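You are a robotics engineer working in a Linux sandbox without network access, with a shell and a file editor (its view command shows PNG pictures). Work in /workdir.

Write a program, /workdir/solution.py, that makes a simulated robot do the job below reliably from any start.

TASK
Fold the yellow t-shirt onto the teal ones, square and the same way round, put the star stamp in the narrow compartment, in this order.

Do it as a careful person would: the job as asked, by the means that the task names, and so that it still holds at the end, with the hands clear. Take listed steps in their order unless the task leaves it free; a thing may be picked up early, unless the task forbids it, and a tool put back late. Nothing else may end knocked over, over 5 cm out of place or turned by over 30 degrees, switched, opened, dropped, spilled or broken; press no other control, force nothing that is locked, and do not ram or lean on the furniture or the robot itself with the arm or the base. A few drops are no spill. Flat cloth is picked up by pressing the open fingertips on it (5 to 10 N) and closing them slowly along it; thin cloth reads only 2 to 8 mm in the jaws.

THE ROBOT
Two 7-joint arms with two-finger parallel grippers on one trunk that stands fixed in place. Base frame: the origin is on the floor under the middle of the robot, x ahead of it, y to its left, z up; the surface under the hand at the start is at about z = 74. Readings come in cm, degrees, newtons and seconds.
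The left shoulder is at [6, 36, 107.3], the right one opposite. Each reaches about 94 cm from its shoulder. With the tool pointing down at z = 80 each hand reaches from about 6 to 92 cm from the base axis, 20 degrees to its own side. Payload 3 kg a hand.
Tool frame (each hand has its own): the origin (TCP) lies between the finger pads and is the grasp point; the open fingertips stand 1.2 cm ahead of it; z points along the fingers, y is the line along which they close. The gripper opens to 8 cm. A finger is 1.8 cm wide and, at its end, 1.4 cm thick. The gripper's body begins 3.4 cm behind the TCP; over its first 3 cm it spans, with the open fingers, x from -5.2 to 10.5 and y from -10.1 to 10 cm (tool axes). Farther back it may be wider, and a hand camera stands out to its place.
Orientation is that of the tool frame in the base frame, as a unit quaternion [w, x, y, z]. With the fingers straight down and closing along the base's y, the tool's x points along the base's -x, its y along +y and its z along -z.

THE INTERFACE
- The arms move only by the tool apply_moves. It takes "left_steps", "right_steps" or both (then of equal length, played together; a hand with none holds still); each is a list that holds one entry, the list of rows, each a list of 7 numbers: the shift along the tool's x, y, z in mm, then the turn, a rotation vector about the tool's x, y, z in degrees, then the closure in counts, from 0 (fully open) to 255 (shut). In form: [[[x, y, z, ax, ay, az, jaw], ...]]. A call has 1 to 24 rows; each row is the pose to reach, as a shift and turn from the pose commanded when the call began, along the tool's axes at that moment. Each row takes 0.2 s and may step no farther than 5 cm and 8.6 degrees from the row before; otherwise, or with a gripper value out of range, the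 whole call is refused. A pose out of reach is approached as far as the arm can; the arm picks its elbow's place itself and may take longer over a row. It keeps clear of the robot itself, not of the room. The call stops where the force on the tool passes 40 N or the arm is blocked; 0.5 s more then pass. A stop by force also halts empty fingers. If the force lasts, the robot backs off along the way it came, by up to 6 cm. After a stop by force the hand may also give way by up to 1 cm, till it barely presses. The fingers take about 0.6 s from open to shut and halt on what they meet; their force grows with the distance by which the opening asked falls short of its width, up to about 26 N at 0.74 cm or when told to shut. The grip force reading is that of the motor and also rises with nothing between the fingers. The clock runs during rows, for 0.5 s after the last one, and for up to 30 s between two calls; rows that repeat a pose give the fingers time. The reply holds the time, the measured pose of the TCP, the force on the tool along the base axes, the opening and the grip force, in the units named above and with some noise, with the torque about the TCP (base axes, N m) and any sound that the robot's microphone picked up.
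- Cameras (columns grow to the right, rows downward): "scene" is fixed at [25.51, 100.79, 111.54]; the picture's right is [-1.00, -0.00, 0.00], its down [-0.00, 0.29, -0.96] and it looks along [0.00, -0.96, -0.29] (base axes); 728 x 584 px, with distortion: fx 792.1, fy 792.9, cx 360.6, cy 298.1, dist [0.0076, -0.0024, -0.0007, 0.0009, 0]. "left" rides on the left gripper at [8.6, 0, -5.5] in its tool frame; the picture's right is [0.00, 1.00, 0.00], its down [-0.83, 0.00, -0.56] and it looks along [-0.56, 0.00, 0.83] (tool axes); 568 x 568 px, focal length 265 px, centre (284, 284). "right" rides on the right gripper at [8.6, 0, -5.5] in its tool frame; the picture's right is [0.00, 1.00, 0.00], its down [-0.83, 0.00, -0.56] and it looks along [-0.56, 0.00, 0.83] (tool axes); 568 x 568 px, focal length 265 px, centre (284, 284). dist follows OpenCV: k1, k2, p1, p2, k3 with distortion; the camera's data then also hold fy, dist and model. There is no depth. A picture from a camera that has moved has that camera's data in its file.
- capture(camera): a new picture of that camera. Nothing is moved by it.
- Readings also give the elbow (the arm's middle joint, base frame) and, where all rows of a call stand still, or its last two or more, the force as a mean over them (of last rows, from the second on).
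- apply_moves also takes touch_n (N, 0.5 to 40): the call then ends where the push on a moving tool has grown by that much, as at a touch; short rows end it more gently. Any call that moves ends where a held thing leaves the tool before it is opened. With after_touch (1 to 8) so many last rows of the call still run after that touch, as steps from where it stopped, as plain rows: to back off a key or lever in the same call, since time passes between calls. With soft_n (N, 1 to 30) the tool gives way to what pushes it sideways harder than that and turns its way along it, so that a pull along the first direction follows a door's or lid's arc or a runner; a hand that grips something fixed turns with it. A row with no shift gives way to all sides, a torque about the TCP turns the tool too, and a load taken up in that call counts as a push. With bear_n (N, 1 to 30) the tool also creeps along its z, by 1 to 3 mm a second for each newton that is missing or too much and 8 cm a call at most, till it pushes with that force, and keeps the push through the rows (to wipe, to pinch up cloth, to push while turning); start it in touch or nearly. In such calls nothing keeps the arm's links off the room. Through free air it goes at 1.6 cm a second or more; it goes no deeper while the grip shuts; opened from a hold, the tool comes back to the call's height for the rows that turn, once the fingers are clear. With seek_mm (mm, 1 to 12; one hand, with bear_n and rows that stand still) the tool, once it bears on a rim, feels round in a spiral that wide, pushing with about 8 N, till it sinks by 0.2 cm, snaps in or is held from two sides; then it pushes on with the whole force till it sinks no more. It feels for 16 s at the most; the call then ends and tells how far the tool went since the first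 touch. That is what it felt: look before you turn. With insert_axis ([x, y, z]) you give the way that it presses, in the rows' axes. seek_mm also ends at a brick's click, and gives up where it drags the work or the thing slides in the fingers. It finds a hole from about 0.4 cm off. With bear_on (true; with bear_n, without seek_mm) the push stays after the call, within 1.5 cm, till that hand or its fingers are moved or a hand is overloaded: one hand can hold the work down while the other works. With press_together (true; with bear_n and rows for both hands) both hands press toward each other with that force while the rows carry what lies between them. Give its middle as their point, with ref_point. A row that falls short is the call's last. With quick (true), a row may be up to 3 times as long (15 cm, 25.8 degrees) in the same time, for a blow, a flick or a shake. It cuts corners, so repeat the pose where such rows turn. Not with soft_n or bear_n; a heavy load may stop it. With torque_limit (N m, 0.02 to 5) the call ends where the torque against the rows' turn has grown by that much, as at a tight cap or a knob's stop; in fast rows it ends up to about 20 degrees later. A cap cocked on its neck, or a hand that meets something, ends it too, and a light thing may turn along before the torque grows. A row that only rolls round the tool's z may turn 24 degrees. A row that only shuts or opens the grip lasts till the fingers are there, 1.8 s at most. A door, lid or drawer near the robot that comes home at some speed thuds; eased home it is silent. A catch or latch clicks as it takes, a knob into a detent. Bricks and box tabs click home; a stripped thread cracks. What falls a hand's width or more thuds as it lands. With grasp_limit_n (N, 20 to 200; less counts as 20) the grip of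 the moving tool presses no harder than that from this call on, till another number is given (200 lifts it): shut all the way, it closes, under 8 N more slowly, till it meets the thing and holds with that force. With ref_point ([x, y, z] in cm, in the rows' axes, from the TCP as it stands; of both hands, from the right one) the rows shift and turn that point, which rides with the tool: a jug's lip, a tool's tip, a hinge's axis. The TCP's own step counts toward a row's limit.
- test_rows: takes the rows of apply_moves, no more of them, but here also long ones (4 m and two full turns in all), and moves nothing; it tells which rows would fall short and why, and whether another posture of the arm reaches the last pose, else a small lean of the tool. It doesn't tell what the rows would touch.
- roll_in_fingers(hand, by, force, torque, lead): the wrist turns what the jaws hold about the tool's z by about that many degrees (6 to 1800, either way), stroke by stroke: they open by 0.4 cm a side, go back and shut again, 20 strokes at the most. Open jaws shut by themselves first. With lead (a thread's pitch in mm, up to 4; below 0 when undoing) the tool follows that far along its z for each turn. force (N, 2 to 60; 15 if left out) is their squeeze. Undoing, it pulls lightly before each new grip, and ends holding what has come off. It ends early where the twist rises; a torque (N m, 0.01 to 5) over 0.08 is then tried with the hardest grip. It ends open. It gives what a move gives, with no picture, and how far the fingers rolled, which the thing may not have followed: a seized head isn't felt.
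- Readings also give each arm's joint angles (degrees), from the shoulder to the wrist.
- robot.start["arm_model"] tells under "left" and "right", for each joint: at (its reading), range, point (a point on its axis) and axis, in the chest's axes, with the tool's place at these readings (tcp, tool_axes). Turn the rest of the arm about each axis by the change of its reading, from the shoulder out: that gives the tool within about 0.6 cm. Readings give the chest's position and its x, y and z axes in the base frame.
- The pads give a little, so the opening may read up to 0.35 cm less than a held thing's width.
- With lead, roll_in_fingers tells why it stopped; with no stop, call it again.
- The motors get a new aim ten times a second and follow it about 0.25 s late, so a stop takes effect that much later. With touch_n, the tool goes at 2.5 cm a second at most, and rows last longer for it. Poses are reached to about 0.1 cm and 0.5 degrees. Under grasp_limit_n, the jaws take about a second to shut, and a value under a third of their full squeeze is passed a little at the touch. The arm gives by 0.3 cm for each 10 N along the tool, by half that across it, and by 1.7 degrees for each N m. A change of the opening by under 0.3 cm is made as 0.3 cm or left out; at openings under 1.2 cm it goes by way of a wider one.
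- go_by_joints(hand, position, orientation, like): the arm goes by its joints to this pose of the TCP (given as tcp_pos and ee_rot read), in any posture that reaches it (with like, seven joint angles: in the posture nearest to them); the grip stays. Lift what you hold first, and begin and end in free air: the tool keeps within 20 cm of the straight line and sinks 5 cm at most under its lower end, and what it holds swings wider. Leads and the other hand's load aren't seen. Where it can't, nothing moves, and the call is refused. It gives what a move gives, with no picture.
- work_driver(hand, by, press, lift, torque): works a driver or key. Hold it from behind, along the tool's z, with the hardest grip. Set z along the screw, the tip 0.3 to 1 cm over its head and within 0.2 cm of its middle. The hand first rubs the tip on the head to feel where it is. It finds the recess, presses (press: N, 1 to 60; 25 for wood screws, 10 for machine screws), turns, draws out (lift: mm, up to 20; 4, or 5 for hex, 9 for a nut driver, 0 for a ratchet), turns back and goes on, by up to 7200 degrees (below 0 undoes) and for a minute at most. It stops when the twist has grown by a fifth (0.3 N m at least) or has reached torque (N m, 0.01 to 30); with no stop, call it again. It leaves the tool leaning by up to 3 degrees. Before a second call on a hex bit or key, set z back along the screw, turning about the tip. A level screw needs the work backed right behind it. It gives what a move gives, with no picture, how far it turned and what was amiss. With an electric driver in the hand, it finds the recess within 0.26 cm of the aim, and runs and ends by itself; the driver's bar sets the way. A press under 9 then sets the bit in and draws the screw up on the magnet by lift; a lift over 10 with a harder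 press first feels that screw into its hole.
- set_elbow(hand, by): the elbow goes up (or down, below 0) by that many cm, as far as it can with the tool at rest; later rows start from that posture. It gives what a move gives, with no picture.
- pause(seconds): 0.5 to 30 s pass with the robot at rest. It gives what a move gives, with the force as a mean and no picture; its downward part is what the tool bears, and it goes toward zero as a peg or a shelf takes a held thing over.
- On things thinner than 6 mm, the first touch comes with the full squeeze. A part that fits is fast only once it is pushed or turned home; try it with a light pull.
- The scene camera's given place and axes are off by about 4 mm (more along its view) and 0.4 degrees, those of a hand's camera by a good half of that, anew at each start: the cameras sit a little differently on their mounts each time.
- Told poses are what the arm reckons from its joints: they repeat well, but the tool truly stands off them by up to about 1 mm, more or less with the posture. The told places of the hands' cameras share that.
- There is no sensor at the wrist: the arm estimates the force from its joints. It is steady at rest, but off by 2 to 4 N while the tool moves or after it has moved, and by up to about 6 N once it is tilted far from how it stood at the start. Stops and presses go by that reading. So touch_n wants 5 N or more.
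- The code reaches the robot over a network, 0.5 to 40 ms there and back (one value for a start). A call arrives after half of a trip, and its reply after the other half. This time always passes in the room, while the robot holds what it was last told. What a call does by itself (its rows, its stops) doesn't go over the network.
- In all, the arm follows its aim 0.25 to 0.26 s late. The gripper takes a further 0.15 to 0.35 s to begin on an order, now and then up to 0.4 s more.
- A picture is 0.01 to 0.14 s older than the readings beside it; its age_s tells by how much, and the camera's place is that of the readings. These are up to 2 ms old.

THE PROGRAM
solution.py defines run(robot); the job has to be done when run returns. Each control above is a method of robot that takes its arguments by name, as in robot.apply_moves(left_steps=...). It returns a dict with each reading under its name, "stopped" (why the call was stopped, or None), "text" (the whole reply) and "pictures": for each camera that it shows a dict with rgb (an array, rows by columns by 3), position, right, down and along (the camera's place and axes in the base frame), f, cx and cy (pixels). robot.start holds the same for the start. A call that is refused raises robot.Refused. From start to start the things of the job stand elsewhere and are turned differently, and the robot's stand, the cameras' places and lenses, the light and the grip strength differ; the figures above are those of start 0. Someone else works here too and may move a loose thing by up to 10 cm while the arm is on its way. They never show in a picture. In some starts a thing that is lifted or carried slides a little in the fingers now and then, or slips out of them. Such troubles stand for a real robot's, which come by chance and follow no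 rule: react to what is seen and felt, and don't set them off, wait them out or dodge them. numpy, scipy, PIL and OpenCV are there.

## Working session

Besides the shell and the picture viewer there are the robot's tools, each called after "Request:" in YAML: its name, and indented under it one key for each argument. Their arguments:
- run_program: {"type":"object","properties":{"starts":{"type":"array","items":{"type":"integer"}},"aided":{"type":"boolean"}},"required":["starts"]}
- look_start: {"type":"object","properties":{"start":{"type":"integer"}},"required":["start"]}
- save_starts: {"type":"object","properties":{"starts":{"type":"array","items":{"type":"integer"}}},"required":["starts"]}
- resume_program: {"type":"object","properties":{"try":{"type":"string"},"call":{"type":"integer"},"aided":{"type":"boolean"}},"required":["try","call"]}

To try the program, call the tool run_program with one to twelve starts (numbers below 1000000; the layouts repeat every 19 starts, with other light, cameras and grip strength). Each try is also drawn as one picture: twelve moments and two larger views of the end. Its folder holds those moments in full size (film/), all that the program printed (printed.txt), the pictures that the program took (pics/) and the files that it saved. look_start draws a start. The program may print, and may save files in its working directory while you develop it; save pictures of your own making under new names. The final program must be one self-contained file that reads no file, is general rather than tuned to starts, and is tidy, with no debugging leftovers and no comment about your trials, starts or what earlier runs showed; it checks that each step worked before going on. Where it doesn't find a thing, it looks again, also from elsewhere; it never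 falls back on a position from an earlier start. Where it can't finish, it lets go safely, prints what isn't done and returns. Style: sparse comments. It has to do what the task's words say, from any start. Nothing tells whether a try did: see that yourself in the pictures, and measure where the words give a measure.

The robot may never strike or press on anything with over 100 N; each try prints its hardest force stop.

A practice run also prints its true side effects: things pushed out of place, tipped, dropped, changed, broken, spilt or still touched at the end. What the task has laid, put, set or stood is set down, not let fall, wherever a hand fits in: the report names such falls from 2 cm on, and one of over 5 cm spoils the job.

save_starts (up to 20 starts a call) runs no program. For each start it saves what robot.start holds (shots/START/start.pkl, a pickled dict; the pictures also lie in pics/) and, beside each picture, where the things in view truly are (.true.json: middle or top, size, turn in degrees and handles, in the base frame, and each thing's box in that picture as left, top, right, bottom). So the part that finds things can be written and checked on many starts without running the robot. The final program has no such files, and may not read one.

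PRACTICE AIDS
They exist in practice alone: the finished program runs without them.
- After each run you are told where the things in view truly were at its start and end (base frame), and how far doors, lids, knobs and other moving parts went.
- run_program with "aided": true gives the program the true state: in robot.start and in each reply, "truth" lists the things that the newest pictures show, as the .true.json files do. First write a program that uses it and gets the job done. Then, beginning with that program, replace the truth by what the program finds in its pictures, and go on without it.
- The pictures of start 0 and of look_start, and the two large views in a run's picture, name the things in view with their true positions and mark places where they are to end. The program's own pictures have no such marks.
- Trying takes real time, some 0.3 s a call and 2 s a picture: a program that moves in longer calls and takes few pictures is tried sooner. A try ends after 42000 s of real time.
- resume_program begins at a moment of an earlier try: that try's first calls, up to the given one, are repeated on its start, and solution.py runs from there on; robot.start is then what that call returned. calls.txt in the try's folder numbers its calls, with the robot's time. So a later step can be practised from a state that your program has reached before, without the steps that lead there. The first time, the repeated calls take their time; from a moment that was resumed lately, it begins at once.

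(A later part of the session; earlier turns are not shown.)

View /workdir/tmp/t.png

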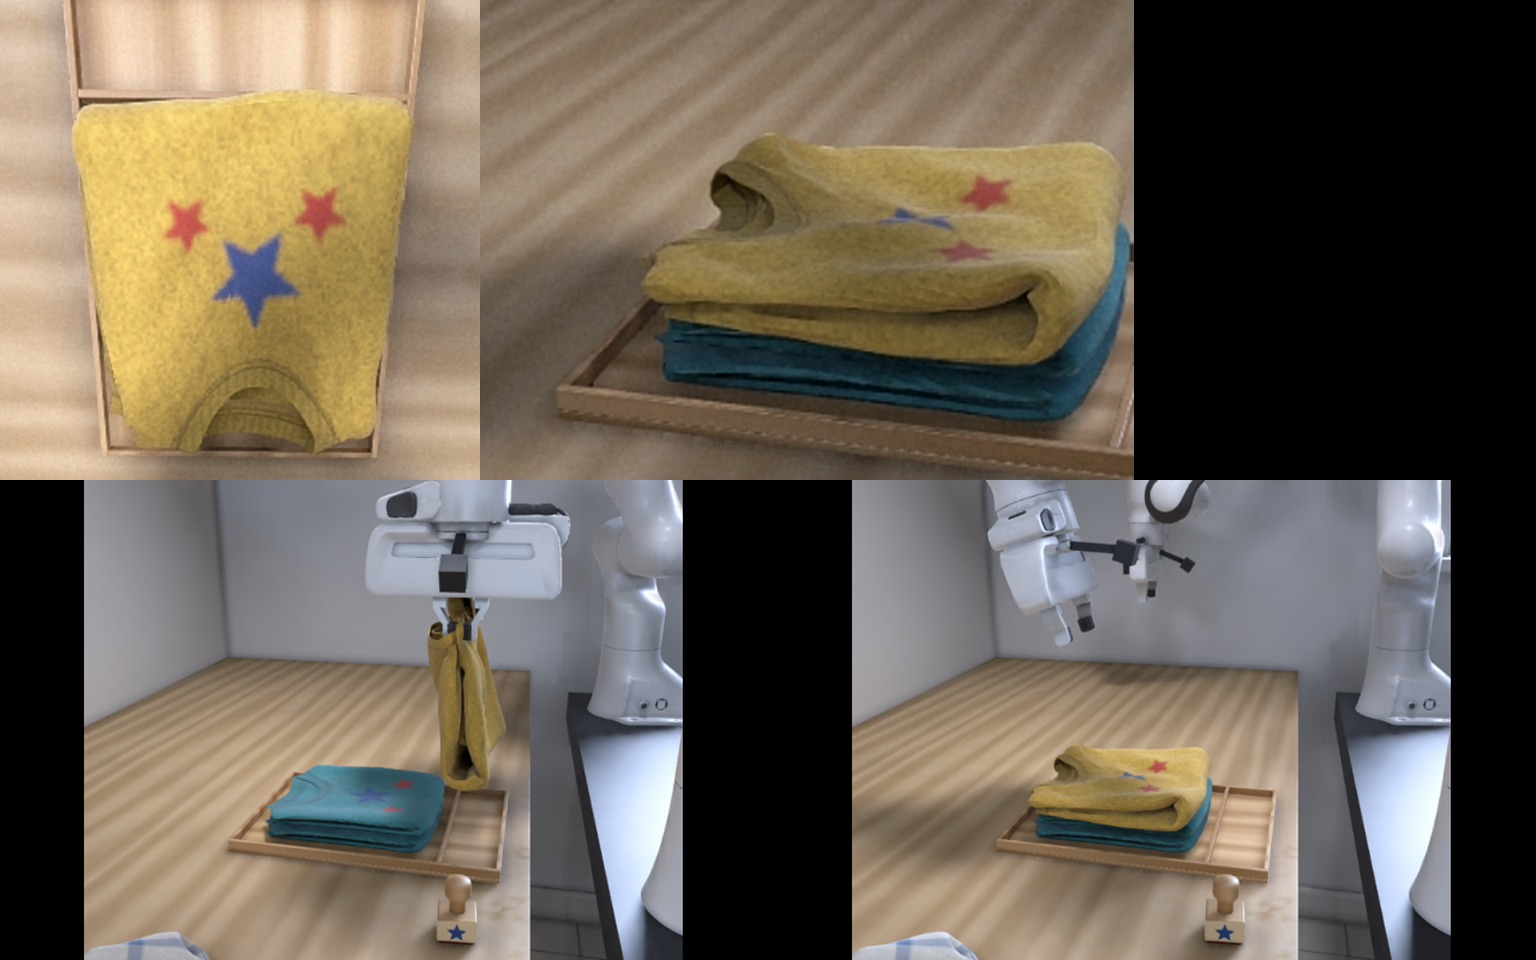

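```bash
cd /workdir && ls && wc -l src/* && cat build.sh
```

```text
__pycache__
build.sh
pics
runs
shots
solution.py
src
start0
tmp
  198 src/act.py
  199 src/base.py
   56 src/dbg.py
  245 src/fold.py
  289 src/see.py
  106 src/shape.py
 1093 total
#!/bin/bash
# dev build: ./build.sh main.py
cd /workdir; cat $(for m in base see shape act fold job; do [ -f src/$m.py ] && echo src/$m.py; done) src/dbg.py $1 > solution.py; python3 -m py_compile solution.py
```

```bash
cd /workdir && cat src/base.py src/see.py
```

```text
"""Spread and fold the yellow t-shirt, lay it on the teal pile, then put the stamp in the narrow compartment."""
import math
from collections import namedtuple

import cv2
import numpy as np
from scipy import ndimage, optimize
from scipy.spatial.transform import Rotation as Rot

HANDS = ("left", "right")
OTHER = {"left": "right", "right": "left"}
SIDE = {"left": 1.0, "right": -1.0}
UP = np.array([0.0, 0.0, 1.0])
TOOL_LENGTH, WRIST_OFFSET, ARM_FOLDED, ARM_SPAN = 20.7, 8.8, 24.0, 69.8
TIP = 1.4
HAND_BOX = np.array([[x, y, z] for x in (-5.2, 10.5) for y in (-10.1, 10.1) for z in (-3.4, -9.0)])

# yaw: where the hand's camera looks, in degrees; tilt: how far and which way the fingers lean from straight down
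Pose = namedtuple("Pose", "p yaw tilt gap", defaults=(None,) * 4)


class Trouble(Exception):
    """A step did not work and has to be tried anew."""


def unit(v):
    v = np.asarray(v, float)
    return v / (np.linalg.norm(v) + 1e-12)


def heading(deg):
    return np.array([math.cos(math.radians(deg)), math.sin(math.radians(deg))])


def bearing(v):
    return math.degrees(math.atan2(v[1], v[0]))


def wrap(deg):
    return (deg + 180.0) % 360.0 - 180.0


def left_of(v):
    return np.array([-v[1], v[0]])


def at(xy, z):
    return np.array([xy[0], xy[1], z], float)


def tool_axes(yaw, tilt):
    lean = Rot.from_rotvec([tilt[1], -tilt[0], 0.0], degrees=True)
    return (lean * Rot.from_euler("z", yaw, degrees=True)).as_matrix() @ np.diag([-1.0, 1.0, -1.0])


def angle_between(a, b):
    return math.degrees(math.acos(np.clip((np.trace(a.T @ b) - 1) / 2, -1, 1)))


class Arms:
    """Moves both hands through poses given in the base frame."""

    def __init__(self, robot):
        self.robot = robot
        self.state = dict(robot.start)
        chest = np.array(robot.start["chest position"], float)
        self.shoulder = {h: chest + robot.start["arm_model"][h]["point"][0] for h in HANDS}
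        self.aim_gap = {h: self.gap(h) for h in HANDS}
        self.turn = {h: 0.0 for h in HANDS}

    def note(self, reply):
        self.state.update(reply)
        return reply

    def pos(self, h):
        return np.array(self.state[h + "_tcp_pos"], float)

    def axes(self, h):
        w, x, y, z = self.state[h + "_ee_rot"]
        return Rot.from_quat([x, y, z, w]).as_matrix()

    def gap(self, h):
        return self.state[h + "_finger_gap"]

    def pose(self, h):
        axes = self.axes(h)
        tilt = unit(axes[:2, 2]) * math.degrees(math.acos(np.clip(-axes[2, 2], -1, 1)))
        flat = axes.T @ tool_axes(0.0, tilt)
        yaw = math.degrees(math.atan2(flat[1, 0], flat[0, 0]))
        return Pose(self.pos(h), self.turn[h] + wrap(yaw - self.turn[h]), tilt, self.aim_gap[h])

    def azimuth(self, h, p):
        return bearing(np.asarray(p)[:2] - self.shoulder[h][:2])

    def stretch(self, h, p, tilt):
        """How far the wrist is from the shoulder in this pose."""
        size = np.linalg.norm(tilt)
        z = at(unit(tilt) * math.sin(math.radians(size)), -math.cos(math.radians(size)))
        v = p - TOOL_LENGTH * z - self.shoulder[h]
        along = v @ z
        return math.hypot(along, np.linalg.norm(v - along * z) - WRIST_OFFSET)

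    def reaches(self, h, p, tilt):
        return ARM_FOLDED <= self.stretch(h, p, tilt) <= ARM_SPAN

    def lean_to_reach(self, h, p, tilt):
        way = heading(self.azimuth(h, p)) * (1 if self.stretch(h, p, tilt) > ARM_FOLDED else -1)
        for extra in np.arange(0.0, 62.0, 0.5):
            if self.reaches(h, p, tilt + extra * way):
                break
        return tilt + extra * way

    def wrist_allows(self, h, p, yaw):
        return -195 <= SIDE[h] * (yaw - self.azimuth(h, p)) <= 108

    def move(self, step=4.6, hold=0, ease=False, **kw):
        """Go through each hand's poses (fields left out stay as they are); other arguments go to apply_moves."""
        ways = {h: kw.pop(h) for h in HANDS if h in kw}
        ways = {h: w if isinstance(w, list) else [w] for h, w in ways.items()}
        legs = max(len(w) for w in ways.values())
        dense = {h: self._trace(h, w + [Pose()] * (legs - len(w))) for h, w in ways.items()}
        cost = np.max([[max(np.linalg.norm(b[0].p - a[0].p) / step, angle_between(a[1], b[1]) / 7.0, 1e-4)
                        for a, b in zip(d, d[1:])] for d in dense.values()], axis=0)
        run = np.r_[0.0, np.cumsum(cost)]
        if ease:
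            pace = np.clip(np.sqrt(np.minimum(run + 0.25, run[-1] - run + 0.08)[1:] / 2.5), 0.1, 1.0)
            run = np.r_[0.0, np.cumsum(cost / pace)]
        stops = [0, len(cost)] if ease else range(0, len(cost) + 1, len(cost) // legs)
        marks = []
        for a, b in zip(stops, stops[1:]):
            n = max(1, math.ceil(run[b] - run[a] - 0.02))
            marks += list(np.interp(np.linspace(run[a], run[b], n + 1)[1:], run, np.arange(len(run))))
        marks += marks[-1:] * hold
        rows = {h: [self._between(d, m) for m in marks] for h, d in dense.items()}
        size = math.ceil(len(marks) / math.ceil(len(marks) / 24))
        for i in range(0, len(marks), size):
            stopped = self._play({h: r[i:i + size] for h, r in rows.items()}, kw)
            if stopped:
                if "as much as was asked" not in stopped: log(self, "STOP " + stopped[:110], False)  #DBG
                return stopped
        return None

    def go(self, **kw):
        stopped = self.move(**kw)
        if stopped:
            raise Trouble(stopped)

    def _trace(self, h, way):
        a = self.pose(h)
        poses = [a]
        for goal in way:
            b = Pose(*(old if new is None else np.asarray(new, float) for old, new in zip(a, goal)))
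            for k in np.linspace(0, 1, 21)[1:]:
                p, yaw, tilt, gap = (u + (v - u) * k for u, v in zip(a, b))
                poses.append(Pose(p, yaw, self.lean_to_reach(h, p, tilt), gap))
            a = b
        return [(q, tool_axes(q.yaw, q.tilt)) for q in poses]

    @staticmethod
    def _between(dense, mark):
        i = min(int(mark), len(dense) - 2)
        return Pose(*(u + (v - u) * (mark - i) for u, v in zip(dense[i][0], dense[i + 1][0])))

    def _play(self, rows, options):
        steps = {}
        for h, poses in rows.items():
            p0, back = self.pos(h), self.axes(h).T
            steps[h + "_steps"] = [[[*(back @ (q.p - p0) * 10).tolist(),
                                     *Rot.from_matrix(back @ tool_axes(q.yaw, q.tilt)).as_rotvec(degrees=True).tolist(),
                                     round(255 * (1 - float(np.clip(q.gap, 0, 8)) / 8))] for q in poses]]
        reply = self.note(self.robot.apply_moves(**steps, **options))
        for h, poses in rows.items():
            self.turn[h] = float(poses[len(poses) // 2].yaw)
            self.turn[h] = self.pose(h).yaw
            self.aim_gap[h] = float(poses[-1].gap)
        short = [h for h, poses in rows.items() if np.linalg.norm(self.pos(h) - poses[-1].p) > 1.5
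                 or angle_between(self.axes(h), tool_axes(poses[-1].yaw, poses[-1].tilt)) > 10]
        if short and not reply["stopped"]: log(self, f"SHORT {short} {[rows[h][-1].p.round() for h in short]} " + " | ".join(l for l in reply["text"].splitlines() if "row" in l)[:600], False)  #DBG
        return reply["stopped"] or (f"the {short[0]} arm fell short" if short else None)

    def upright(self, hands=HANDS):
        """Bring an arm whose elbow has swung aside back into its plain posture."""
        for h in hands:
            joints, pose = self.state[h + "_joint angles"], self.pose(h)
            if abs(joints[2]) > 30:
                out = SIDE[h] * self.azimuth(h, pose.p)
                like = [-out, 0, 0, joints[3], 0, 60, SIDE[h] * pose.yaw - out]
                try:
                    self.note(self.robot.go_by_joints(hand=h, position=pose.p.tolist(), orientation=self.state[h + "_ee_rot"], like=like))
                except self.robot.Refused:
                    self.note(self.robot.set_elbow(hand=h, by=25))
                log(self, f"upright {h} {joints} -> {self.state[h + '_joint angles']}", False)  #DBG

    def wait(self, seconds):
        self.note(self.robot.pause(seconds=seconds))

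    def picture(self, camera):
        pic = self.note(self.robot.capture(camera=camera))["pictures"][camera]
        return {k: np.asarray(v) for k, v in pic.items()} | {"gap": self.gap(camera)}


CELL = 0.2
MAP_X, MAP_Y = (12.0, 112.0), (-88.0, 80.0)


def project(pic, points):
    d = np.asarray(points, float) - pic["position"]
    z = np.maximum(d @ pic["along"], 1e-3)
    return np.stack([pic["cx"] + pic["f"] * (d @ pic["right"]) / z, pic["cy"] + pic["f"] * (d @ pic["down"]) / z], -1)


def ray(pic, uv):
    uv = np.asarray(uv, float)
    return (pic["along"] + (uv[..., :1] - pic["cx"]) / pic["f"] * pic["right"]
            + (uv[..., 1:] - pic["cy"]) / pic["f"] * pic["down"])


def on_plane(pic, uv, z):
    d = ray(pic, uv)
    return pic["position"] + d * (z - pic["position"][2]) / d[..., 2:]


def sample(image, uv, outside=0):
    """Values of a one-channel image at (column, row) places."""
    uv = np.asarray(uv, float)
    return ndimage.map_coordinates(image, [uv[..., 1], uv[..., 0]], order=1, cval=outside)


def chroma(rgb, blur=0.8):
    """Log ratios red/green and green/blue, which shadows hardly change."""
    im = np.log(cv2.GaussianBlur(rgb.astype(np.float32), (0, 0), blur) + 6)
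    return im[..., 0] - im[..., 1], im[..., 1] - im[..., 2]


def yellowness(rgb):
    """High for the shirt and low for wood; where red is overexposed, its usual share stands in."""
    rg, gb = chroma(rgb)
    clipped = np.clip((cv2.GaussianBlur(rgb[..., 0], (0, 0), 0.8) - 225.0) / 20, 0, 1)
    usual = np.median(np.r_[rg[(rg > 0) & (clipped == 0)], 0.0])
    return gb - 1.5 * np.maximum(rg, np.maximum(0.08, clipped * (usual - 0.03)))


def unhidden(pic):
    """The part of a hand camera's picture that the hand leaves free."""
    h, w = pic["rgb"].shape[:2]
    if pic.get("gap", 8) < 7.5:
        return np.repeat(np.arange(h)[:, None] < 0.59 * h, w, 1).astype(np.uint8)
    free = np.array([[0, 0], [1, 0], [1, .76], [.79, .6], [.65, .6], [.65, .76], [.73, .83],
                     [.27, .83], [.35, .76], [.35, .6], [.21, .6], [0, .76]]) * [w, h]
    return cv2.fillPoly(np.zeros((h, w), np.uint8), [free.astype(np.int32)], 1)


def disc(radius):
    return cv2.getStructuringElement(cv2.MORPH_ELLIPSE, (2 * int(round(radius)) + 1,) * 2)


def largest(mask):
    n, labels, stats, _ = cv2.connectedComponentsWithStats(mask.astype(np.uint8))
    if n < 2:
        return np.zeros(mask.shape, np.uint8)
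    return (labels == 1 + np.argmax(stats[1:, cv2.CC_STAT_AREA])).astype(np.uint8)


def yellow_mask(rgb, valid):
    """The largest yellow patch, cut halfway between its own colour and that of its surroundings."""
    y = yellowness(rgb)
    valid = valid > 0
    lit = valid & (rgb.max(-1) > 25)
    if lit.sum() < 500:
        return np.zeros(y.shape, np.uint8)
    top = np.percentile(y[lit], 99.6)
    seed = largest(cv2.morphologyEx(((y > max(top - 0.2, 0.22)) & lit).astype(np.uint8), cv2.MORPH_OPEN, disc(2)))
    if seed.sum() < 150:
        return np.zeros(y.shape, np.uint8)
    inside = np.median(y[seed > 0])
    ring = (cv2.dilate(seed, disc(25)) > 0) & valid & (y < inside - 0.2)
    outside = np.median(y[ring]) if ring.sum() > 50 else inside - 0.4
    mask = ((y > outside + 0.45 * (inside - outside)) & valid).astype(np.uint8)
    mask = cv2.morphologyEx(cv2.morphologyEx(mask, cv2.MORPH_CLOSE, disc(2)), cv2.MORPH_OPEN, disc(1))
    return ndimage.binary_fill_holes(largest(mask)).astype(np.uint8)


def to_map(xy):
    xy = np.asarray(xy, float)
    return np.stack([(MAP_Y[1] - xy[..., 1]) / CELL, (MAP_X[1] - xy[..., 0]) / CELL], -1)


def from_map(uv):
    uv = np.asarray(uv, float)
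    return np.stack([MAP_X[1] - uv[..., 1] * CELL, MAP_Y[1] - uv[..., 0] * CELL], -1)


def plan_view(pic, z):
    """The picture as seen from straight above on the level z (up is away from the robot), and where it is known."""
    cols, rows = np.meshgrid(np.arange(round((MAP_Y[1] - MAP_Y[0]) / CELL)), np.arange(round((MAP_X[1] - MAP_X[0]) / CELL)))
    xy = from_map(np.stack([cols, rows], -1))
    uv = project(pic, np.dstack([xy, np.full(cols.shape, z)])).astype(np.float32)
    return (cv2.remap(pic["rgb"], uv[..., 0], uv[..., 1], cv2.INTER_LINEAR, borderMode=cv2.BORDER_REPLICATE),
            cv2.remap(unhidden(pic), uv[..., 0], uv[..., 1], cv2.INTER_NEAREST))


def outline_of(points, spacing=0.25):
    """Evenly spaced points round a polygon, anticlockwise."""
    if np.sum(points[:, 0] * np.roll(points[:, 1], -1) - points[:, 1] * np.roll(points[:, 0], -1)) < 0:
        points = points[::-1]
    points = np.vstack([points, points[:1]])
    run = np.r_[0, np.cumsum(np.linalg.norm(np.diff(points, axis=0), axis=1))]
    even = np.arange(0, run[-1], spacing)
    return np.stack([np.interp(even, run, points[:, k]) for k in (0, 1)], -1)


def outline(mask):
    contour = max(cv2.findContours(mask, cv2.RETR_EXTERNAL, cv2.CHAIN_APPROX_NONE)[0], key=len)[:, 0]
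    return outline_of(ndimage.gaussian_filter1d(from_map(contour), 1.2, axis=0, mode="wrap"))


Corner = namedtuple("Corner", "p inward angle")


def corners(points, arm=10, blunt=135):
    """The outward corners of an outline."""
    back, ahead = np.roll(points, arm, 0) - points, np.roll(points, -arm, 0) - points
    angle = np.degrees(np.arctan2(ahead[:, 0] * back[:, 1] - ahead[:, 1] * back[:, 0], np.sum(ahead * back, 1))) % 360
    sharp = (angle == ndimage.minimum_filter1d(angle, arm + 1, mode="wrap")) & (angle < blunt)
    return [Corner(points[i], unit(unit(back[i]) + unit(ahead[i])), angle[i]) for i in np.flatnonzero(sharp)]


class Cloth:
    """The yellow shirt as one picture shows it, lying on the level z."""

    def __init__(self, pic, z):
        self.pic = pic  #DBG
        self.z = z
        self.rgb, self.known = plan_view(pic, z)
        self.mask = yellow_mask(self.rgb, self.known)
        self.area = self.mask.sum() * CELL ** 2
        self.found = self.area > 60
        if self.found:
            self.edge = outline(self.mask)
            self.centre = from_map(np.argwhere(self.mask).mean(0)[::-1])
            self.corners = corners(self.edge)
            self.whole = (cv2.dilate(self.mask, disc(2)) > self.known).sum() < 30
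            self.depth = (cv2.distanceTransform(self.mask, cv2.DIST_L2, 5)
                          - cv2.distanceTransform(1 - self.mask, cv2.DIST_L2, 5)) * CELL

    def inside(self, xy):
        """How far points lie inside the outline (below 0: outside)."""
        return sample(self.depth, to_map(np.atleast_2d(xy)), -20.0)

    def has_moved(self, pic):
        """Whether a later picture shows cloth well outside this outline, or none well inside it."""
        now = Cloth(pic, self.z)
        wrong = (now.known > 0) & np.where(now.mask > 0, self.depth < -1.8, self.depth > 1.8)
        log_wrong(wrong.sum() * CELL ** 2)  #DBG
        return wrong.sum() * CELL ** 2 > 10


class Box:
    """The rectangle that an outline keeps to, with its first axis near `way`."""

    def __init__(self, edge, way):
        centre, size, turn = cv2.minAreaRect(edge.astype(np.float32))
        quarters = round((bearing(way) - turn) / 90)
        guess = [*centre, turn + 90 * quarters, *(size[::-1] if quarters % 2 else size)]
        fit = optimize.least_squares(lambda v: self.set(v).outside(edge), guess, loss="soft_l1", f_scale=0.2)
        self.set(fit.x)
        self.bulge, self.dent = self.outside(edge).max(), -self.outside(edge).min()
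        self.own = self.local(edge)

    def set(self, values):
        self.centre, self.turn, self.size = np.array(values[:2]), wrap(values[2]), np.array(values[3:])
        self.axes = np.array([heading(self.turn), heading(self.turn + 90)])
        return self

    def local(self, xy):
        return (xy - self.centre) @ self.axes.T

    def place(self, own):
        return self.centre + np.asarray(own, float) @ self.axes

    def outside(self, xy):
        return np.max(np.abs(self.local(xy)) - self.size / 2, axis=-1)

    def end(self, sign, band=6.5):
        """How far the outline reaches along the first axis, near its middle."""
        return sign * np.max(sign * self.own[np.abs(self.own[:, 1]) < band, 0])


def patches(mask, least):
    """The middles and areas of the patches of a mask, largest first."""
    _, _, stats, middles = cv2.connectedComponentsWithStats(mask.astype(np.uint8))
    order = 1 + np.argsort(-stats[1:, cv2.CC_STAT_AREA])
    return [(middles[i], stats[i, cv2.CC_STAT_AREA]) for i in order if stats[i, cv2.CC_STAT_AREA] >= least]


def teal_mask(rgb, valid):
    rg, _ = chroma(rgb)
    seed = largest(cv2.morphologyEx(((rg < -0.3) & (valid > 0)).astype(np.uint8), cv2.MORPH_OPEN, disc(3)))
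    if seed.sum() < 300:
        return np.zeros(rg.shape, np.uint8)
    mask = (rg < (np.median(rg[seed > 0]) + 0.15) / 2) & (valid > 0)
    return ndimage.binary_fill_holes(largest(cv2.morphologyEx(mask.astype(np.uint8), cv2.MORPH_OPEN, disc(1)))).astype(np.uint8)


def stars(rgb, mask):
    """The red and the blue patches printed on a shirt."""
    rg, gb = chroma(rgb)
    inner = cv2.erode(mask, disc(3)) > 0
    if not inner.any():
        return [], []
    red = inner & (rg > max(np.median(rg[inner]), 0) + 0.4)
    blue = inner & (gb < min(np.median(gb[inner]), 0) - 0.3)
    return patches(red, 25), patches(blue, 40)


def meeting_point(pics, places):
    """The point nearest to the lines of sight through these places."""
    planes = [np.eye(3) - np.outer(*[unit(ray(pic, uv))] * 2) for pic, uv in zip(pics, places)]
    return np.linalg.solve(sum(planes), sum(m @ pic["position"] for m, pic in zip(planes, pics)))


def find_pile(pics):
    """The top teal shirt as a box that points to its collar, and its height, from two pictures."""
    marks = [stars(pic["rgb"], teal_mask(pic["rgb"], unhidden(pic))) for pic in pics]
    if not all(len(red) >= 2 and blue for red, blue in marks):
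        return None
    middle = meeting_point(pics, [blue[0][0] for _, blue in marks])
    rgb, known = plan_view(pics[-1], middle[2] - 0.5)
    mask = teal_mask(rgb, known)
    if not mask.any() or (cv2.dilate(mask, disc(2)) > known).any():
        return None
    below = on_plane(pics[-1], [spot for spot, _ in marks[-1][0][:2]], middle[2]).mean(0)
    pile = Box(outline(mask), middle - below)
    pile.top = middle[2]
    return pile


def table_limits(pic, z):
    """x of the table's near edge and y of its right edge, where the wood ends; None for one that is not in view."""
    rgb, known = plan_view(pic, z)
    rg, gb = chroma(rgb, 1.5)
    warm = np.where((known > 0) & (cv2.dilate(yellow_mask(rgb, known), disc(5)) == 0), rg + gb, np.nan)

    def end_of_wood(strip):
        profile = np.array([np.nanmedian(line) if np.isfinite(line).sum() > 30 else np.nan for line in strip])
        drop = np.nan_to_num(np.array([profile[i - 12:i - 2].mean() - profile[i + 2:i + 12].mean()
                                       for i in range(12, len(profile) - 12)]))
        i = int(np.argmax(drop))
        steep = np.nan_to_num(profile[i + 4:i + 19] - profile[i + 6:i + 21])
        return i + 5 + int(np.argmax(steep)) if drop[i] > 0.12 else None

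    (c0, r0), (c1, r1) = to_map([[55, -10], [14, -50]]).astype(int)
    row = end_of_wood(warm[r0:r1, c0:c1])
    near = None if row is None else float(from_map([0, r0 + row])[0])
    (c0, r0), (c1, r1) = to_map([[90, -45], [42, -87]]).astype(int)
    col = end_of_wood(warm[r0:r1, c0:c1].T)
    return near, None if col is None else float(from_map([c0 + col, 0])[1])


def lowest_point(pics, top):
    """The lowest tip of the shirt that hangs from `top`, carved out of its silhouettes."""
    span = np.arange(-15, 15.1, 0.4)
    heights = np.arange(top[2] - 62, top[2] - 6, 0.4)
    grid = np.stack(np.meshgrid(top[0] + span, top[1] + span, heights, indexing="ij"), -1)
    miss, seen = np.zeros(grid.shape[:3]), np.zeros(grid.shape[:3])
    for pic in pics:
        free = unhidden(pic)
        mask = yellow_mask(pic["rgb"], np.ones_like(free))
        if not mask.any():
            continue
        uv = project(pic, grid)
        visible = sample(np.maximum(free, mask).astype(np.float32), uv) > 0.5
        away = sample(cv2.distanceTransform(1 - mask, cv2.DIST_L2, 5), uv) * ((grid - pic["position"]) @ pic["along"]) / pic["f"]
        miss = np.maximum(miss, np.where(visible, away, 0))
        seen += visible
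    solid = largest_volume((miss < 0.2) & (seen >= 2))
    if solid is None:
        return None
    floor = np.flatnonzero(solid.any((0, 1)))[0]
    slab = solid[:, :, floor:floor + 4]
    labels, _ = ndimage.label(slab, np.ones((3, 3, 3)))
    tip = np.bincount(labels[:, :, 0][slab[:, :, 0]]).argmax()
    return at(grid[:, :, floor:floor + 4][labels == tip].mean(0), heights[floor])


def largest_volume(solid):
    labels, n = ndimage.label(solid, np.ones((3, 3, 3)))
    return labels == 1 + np.bincount(labels[solid])[1:].argmax() if n else None
```

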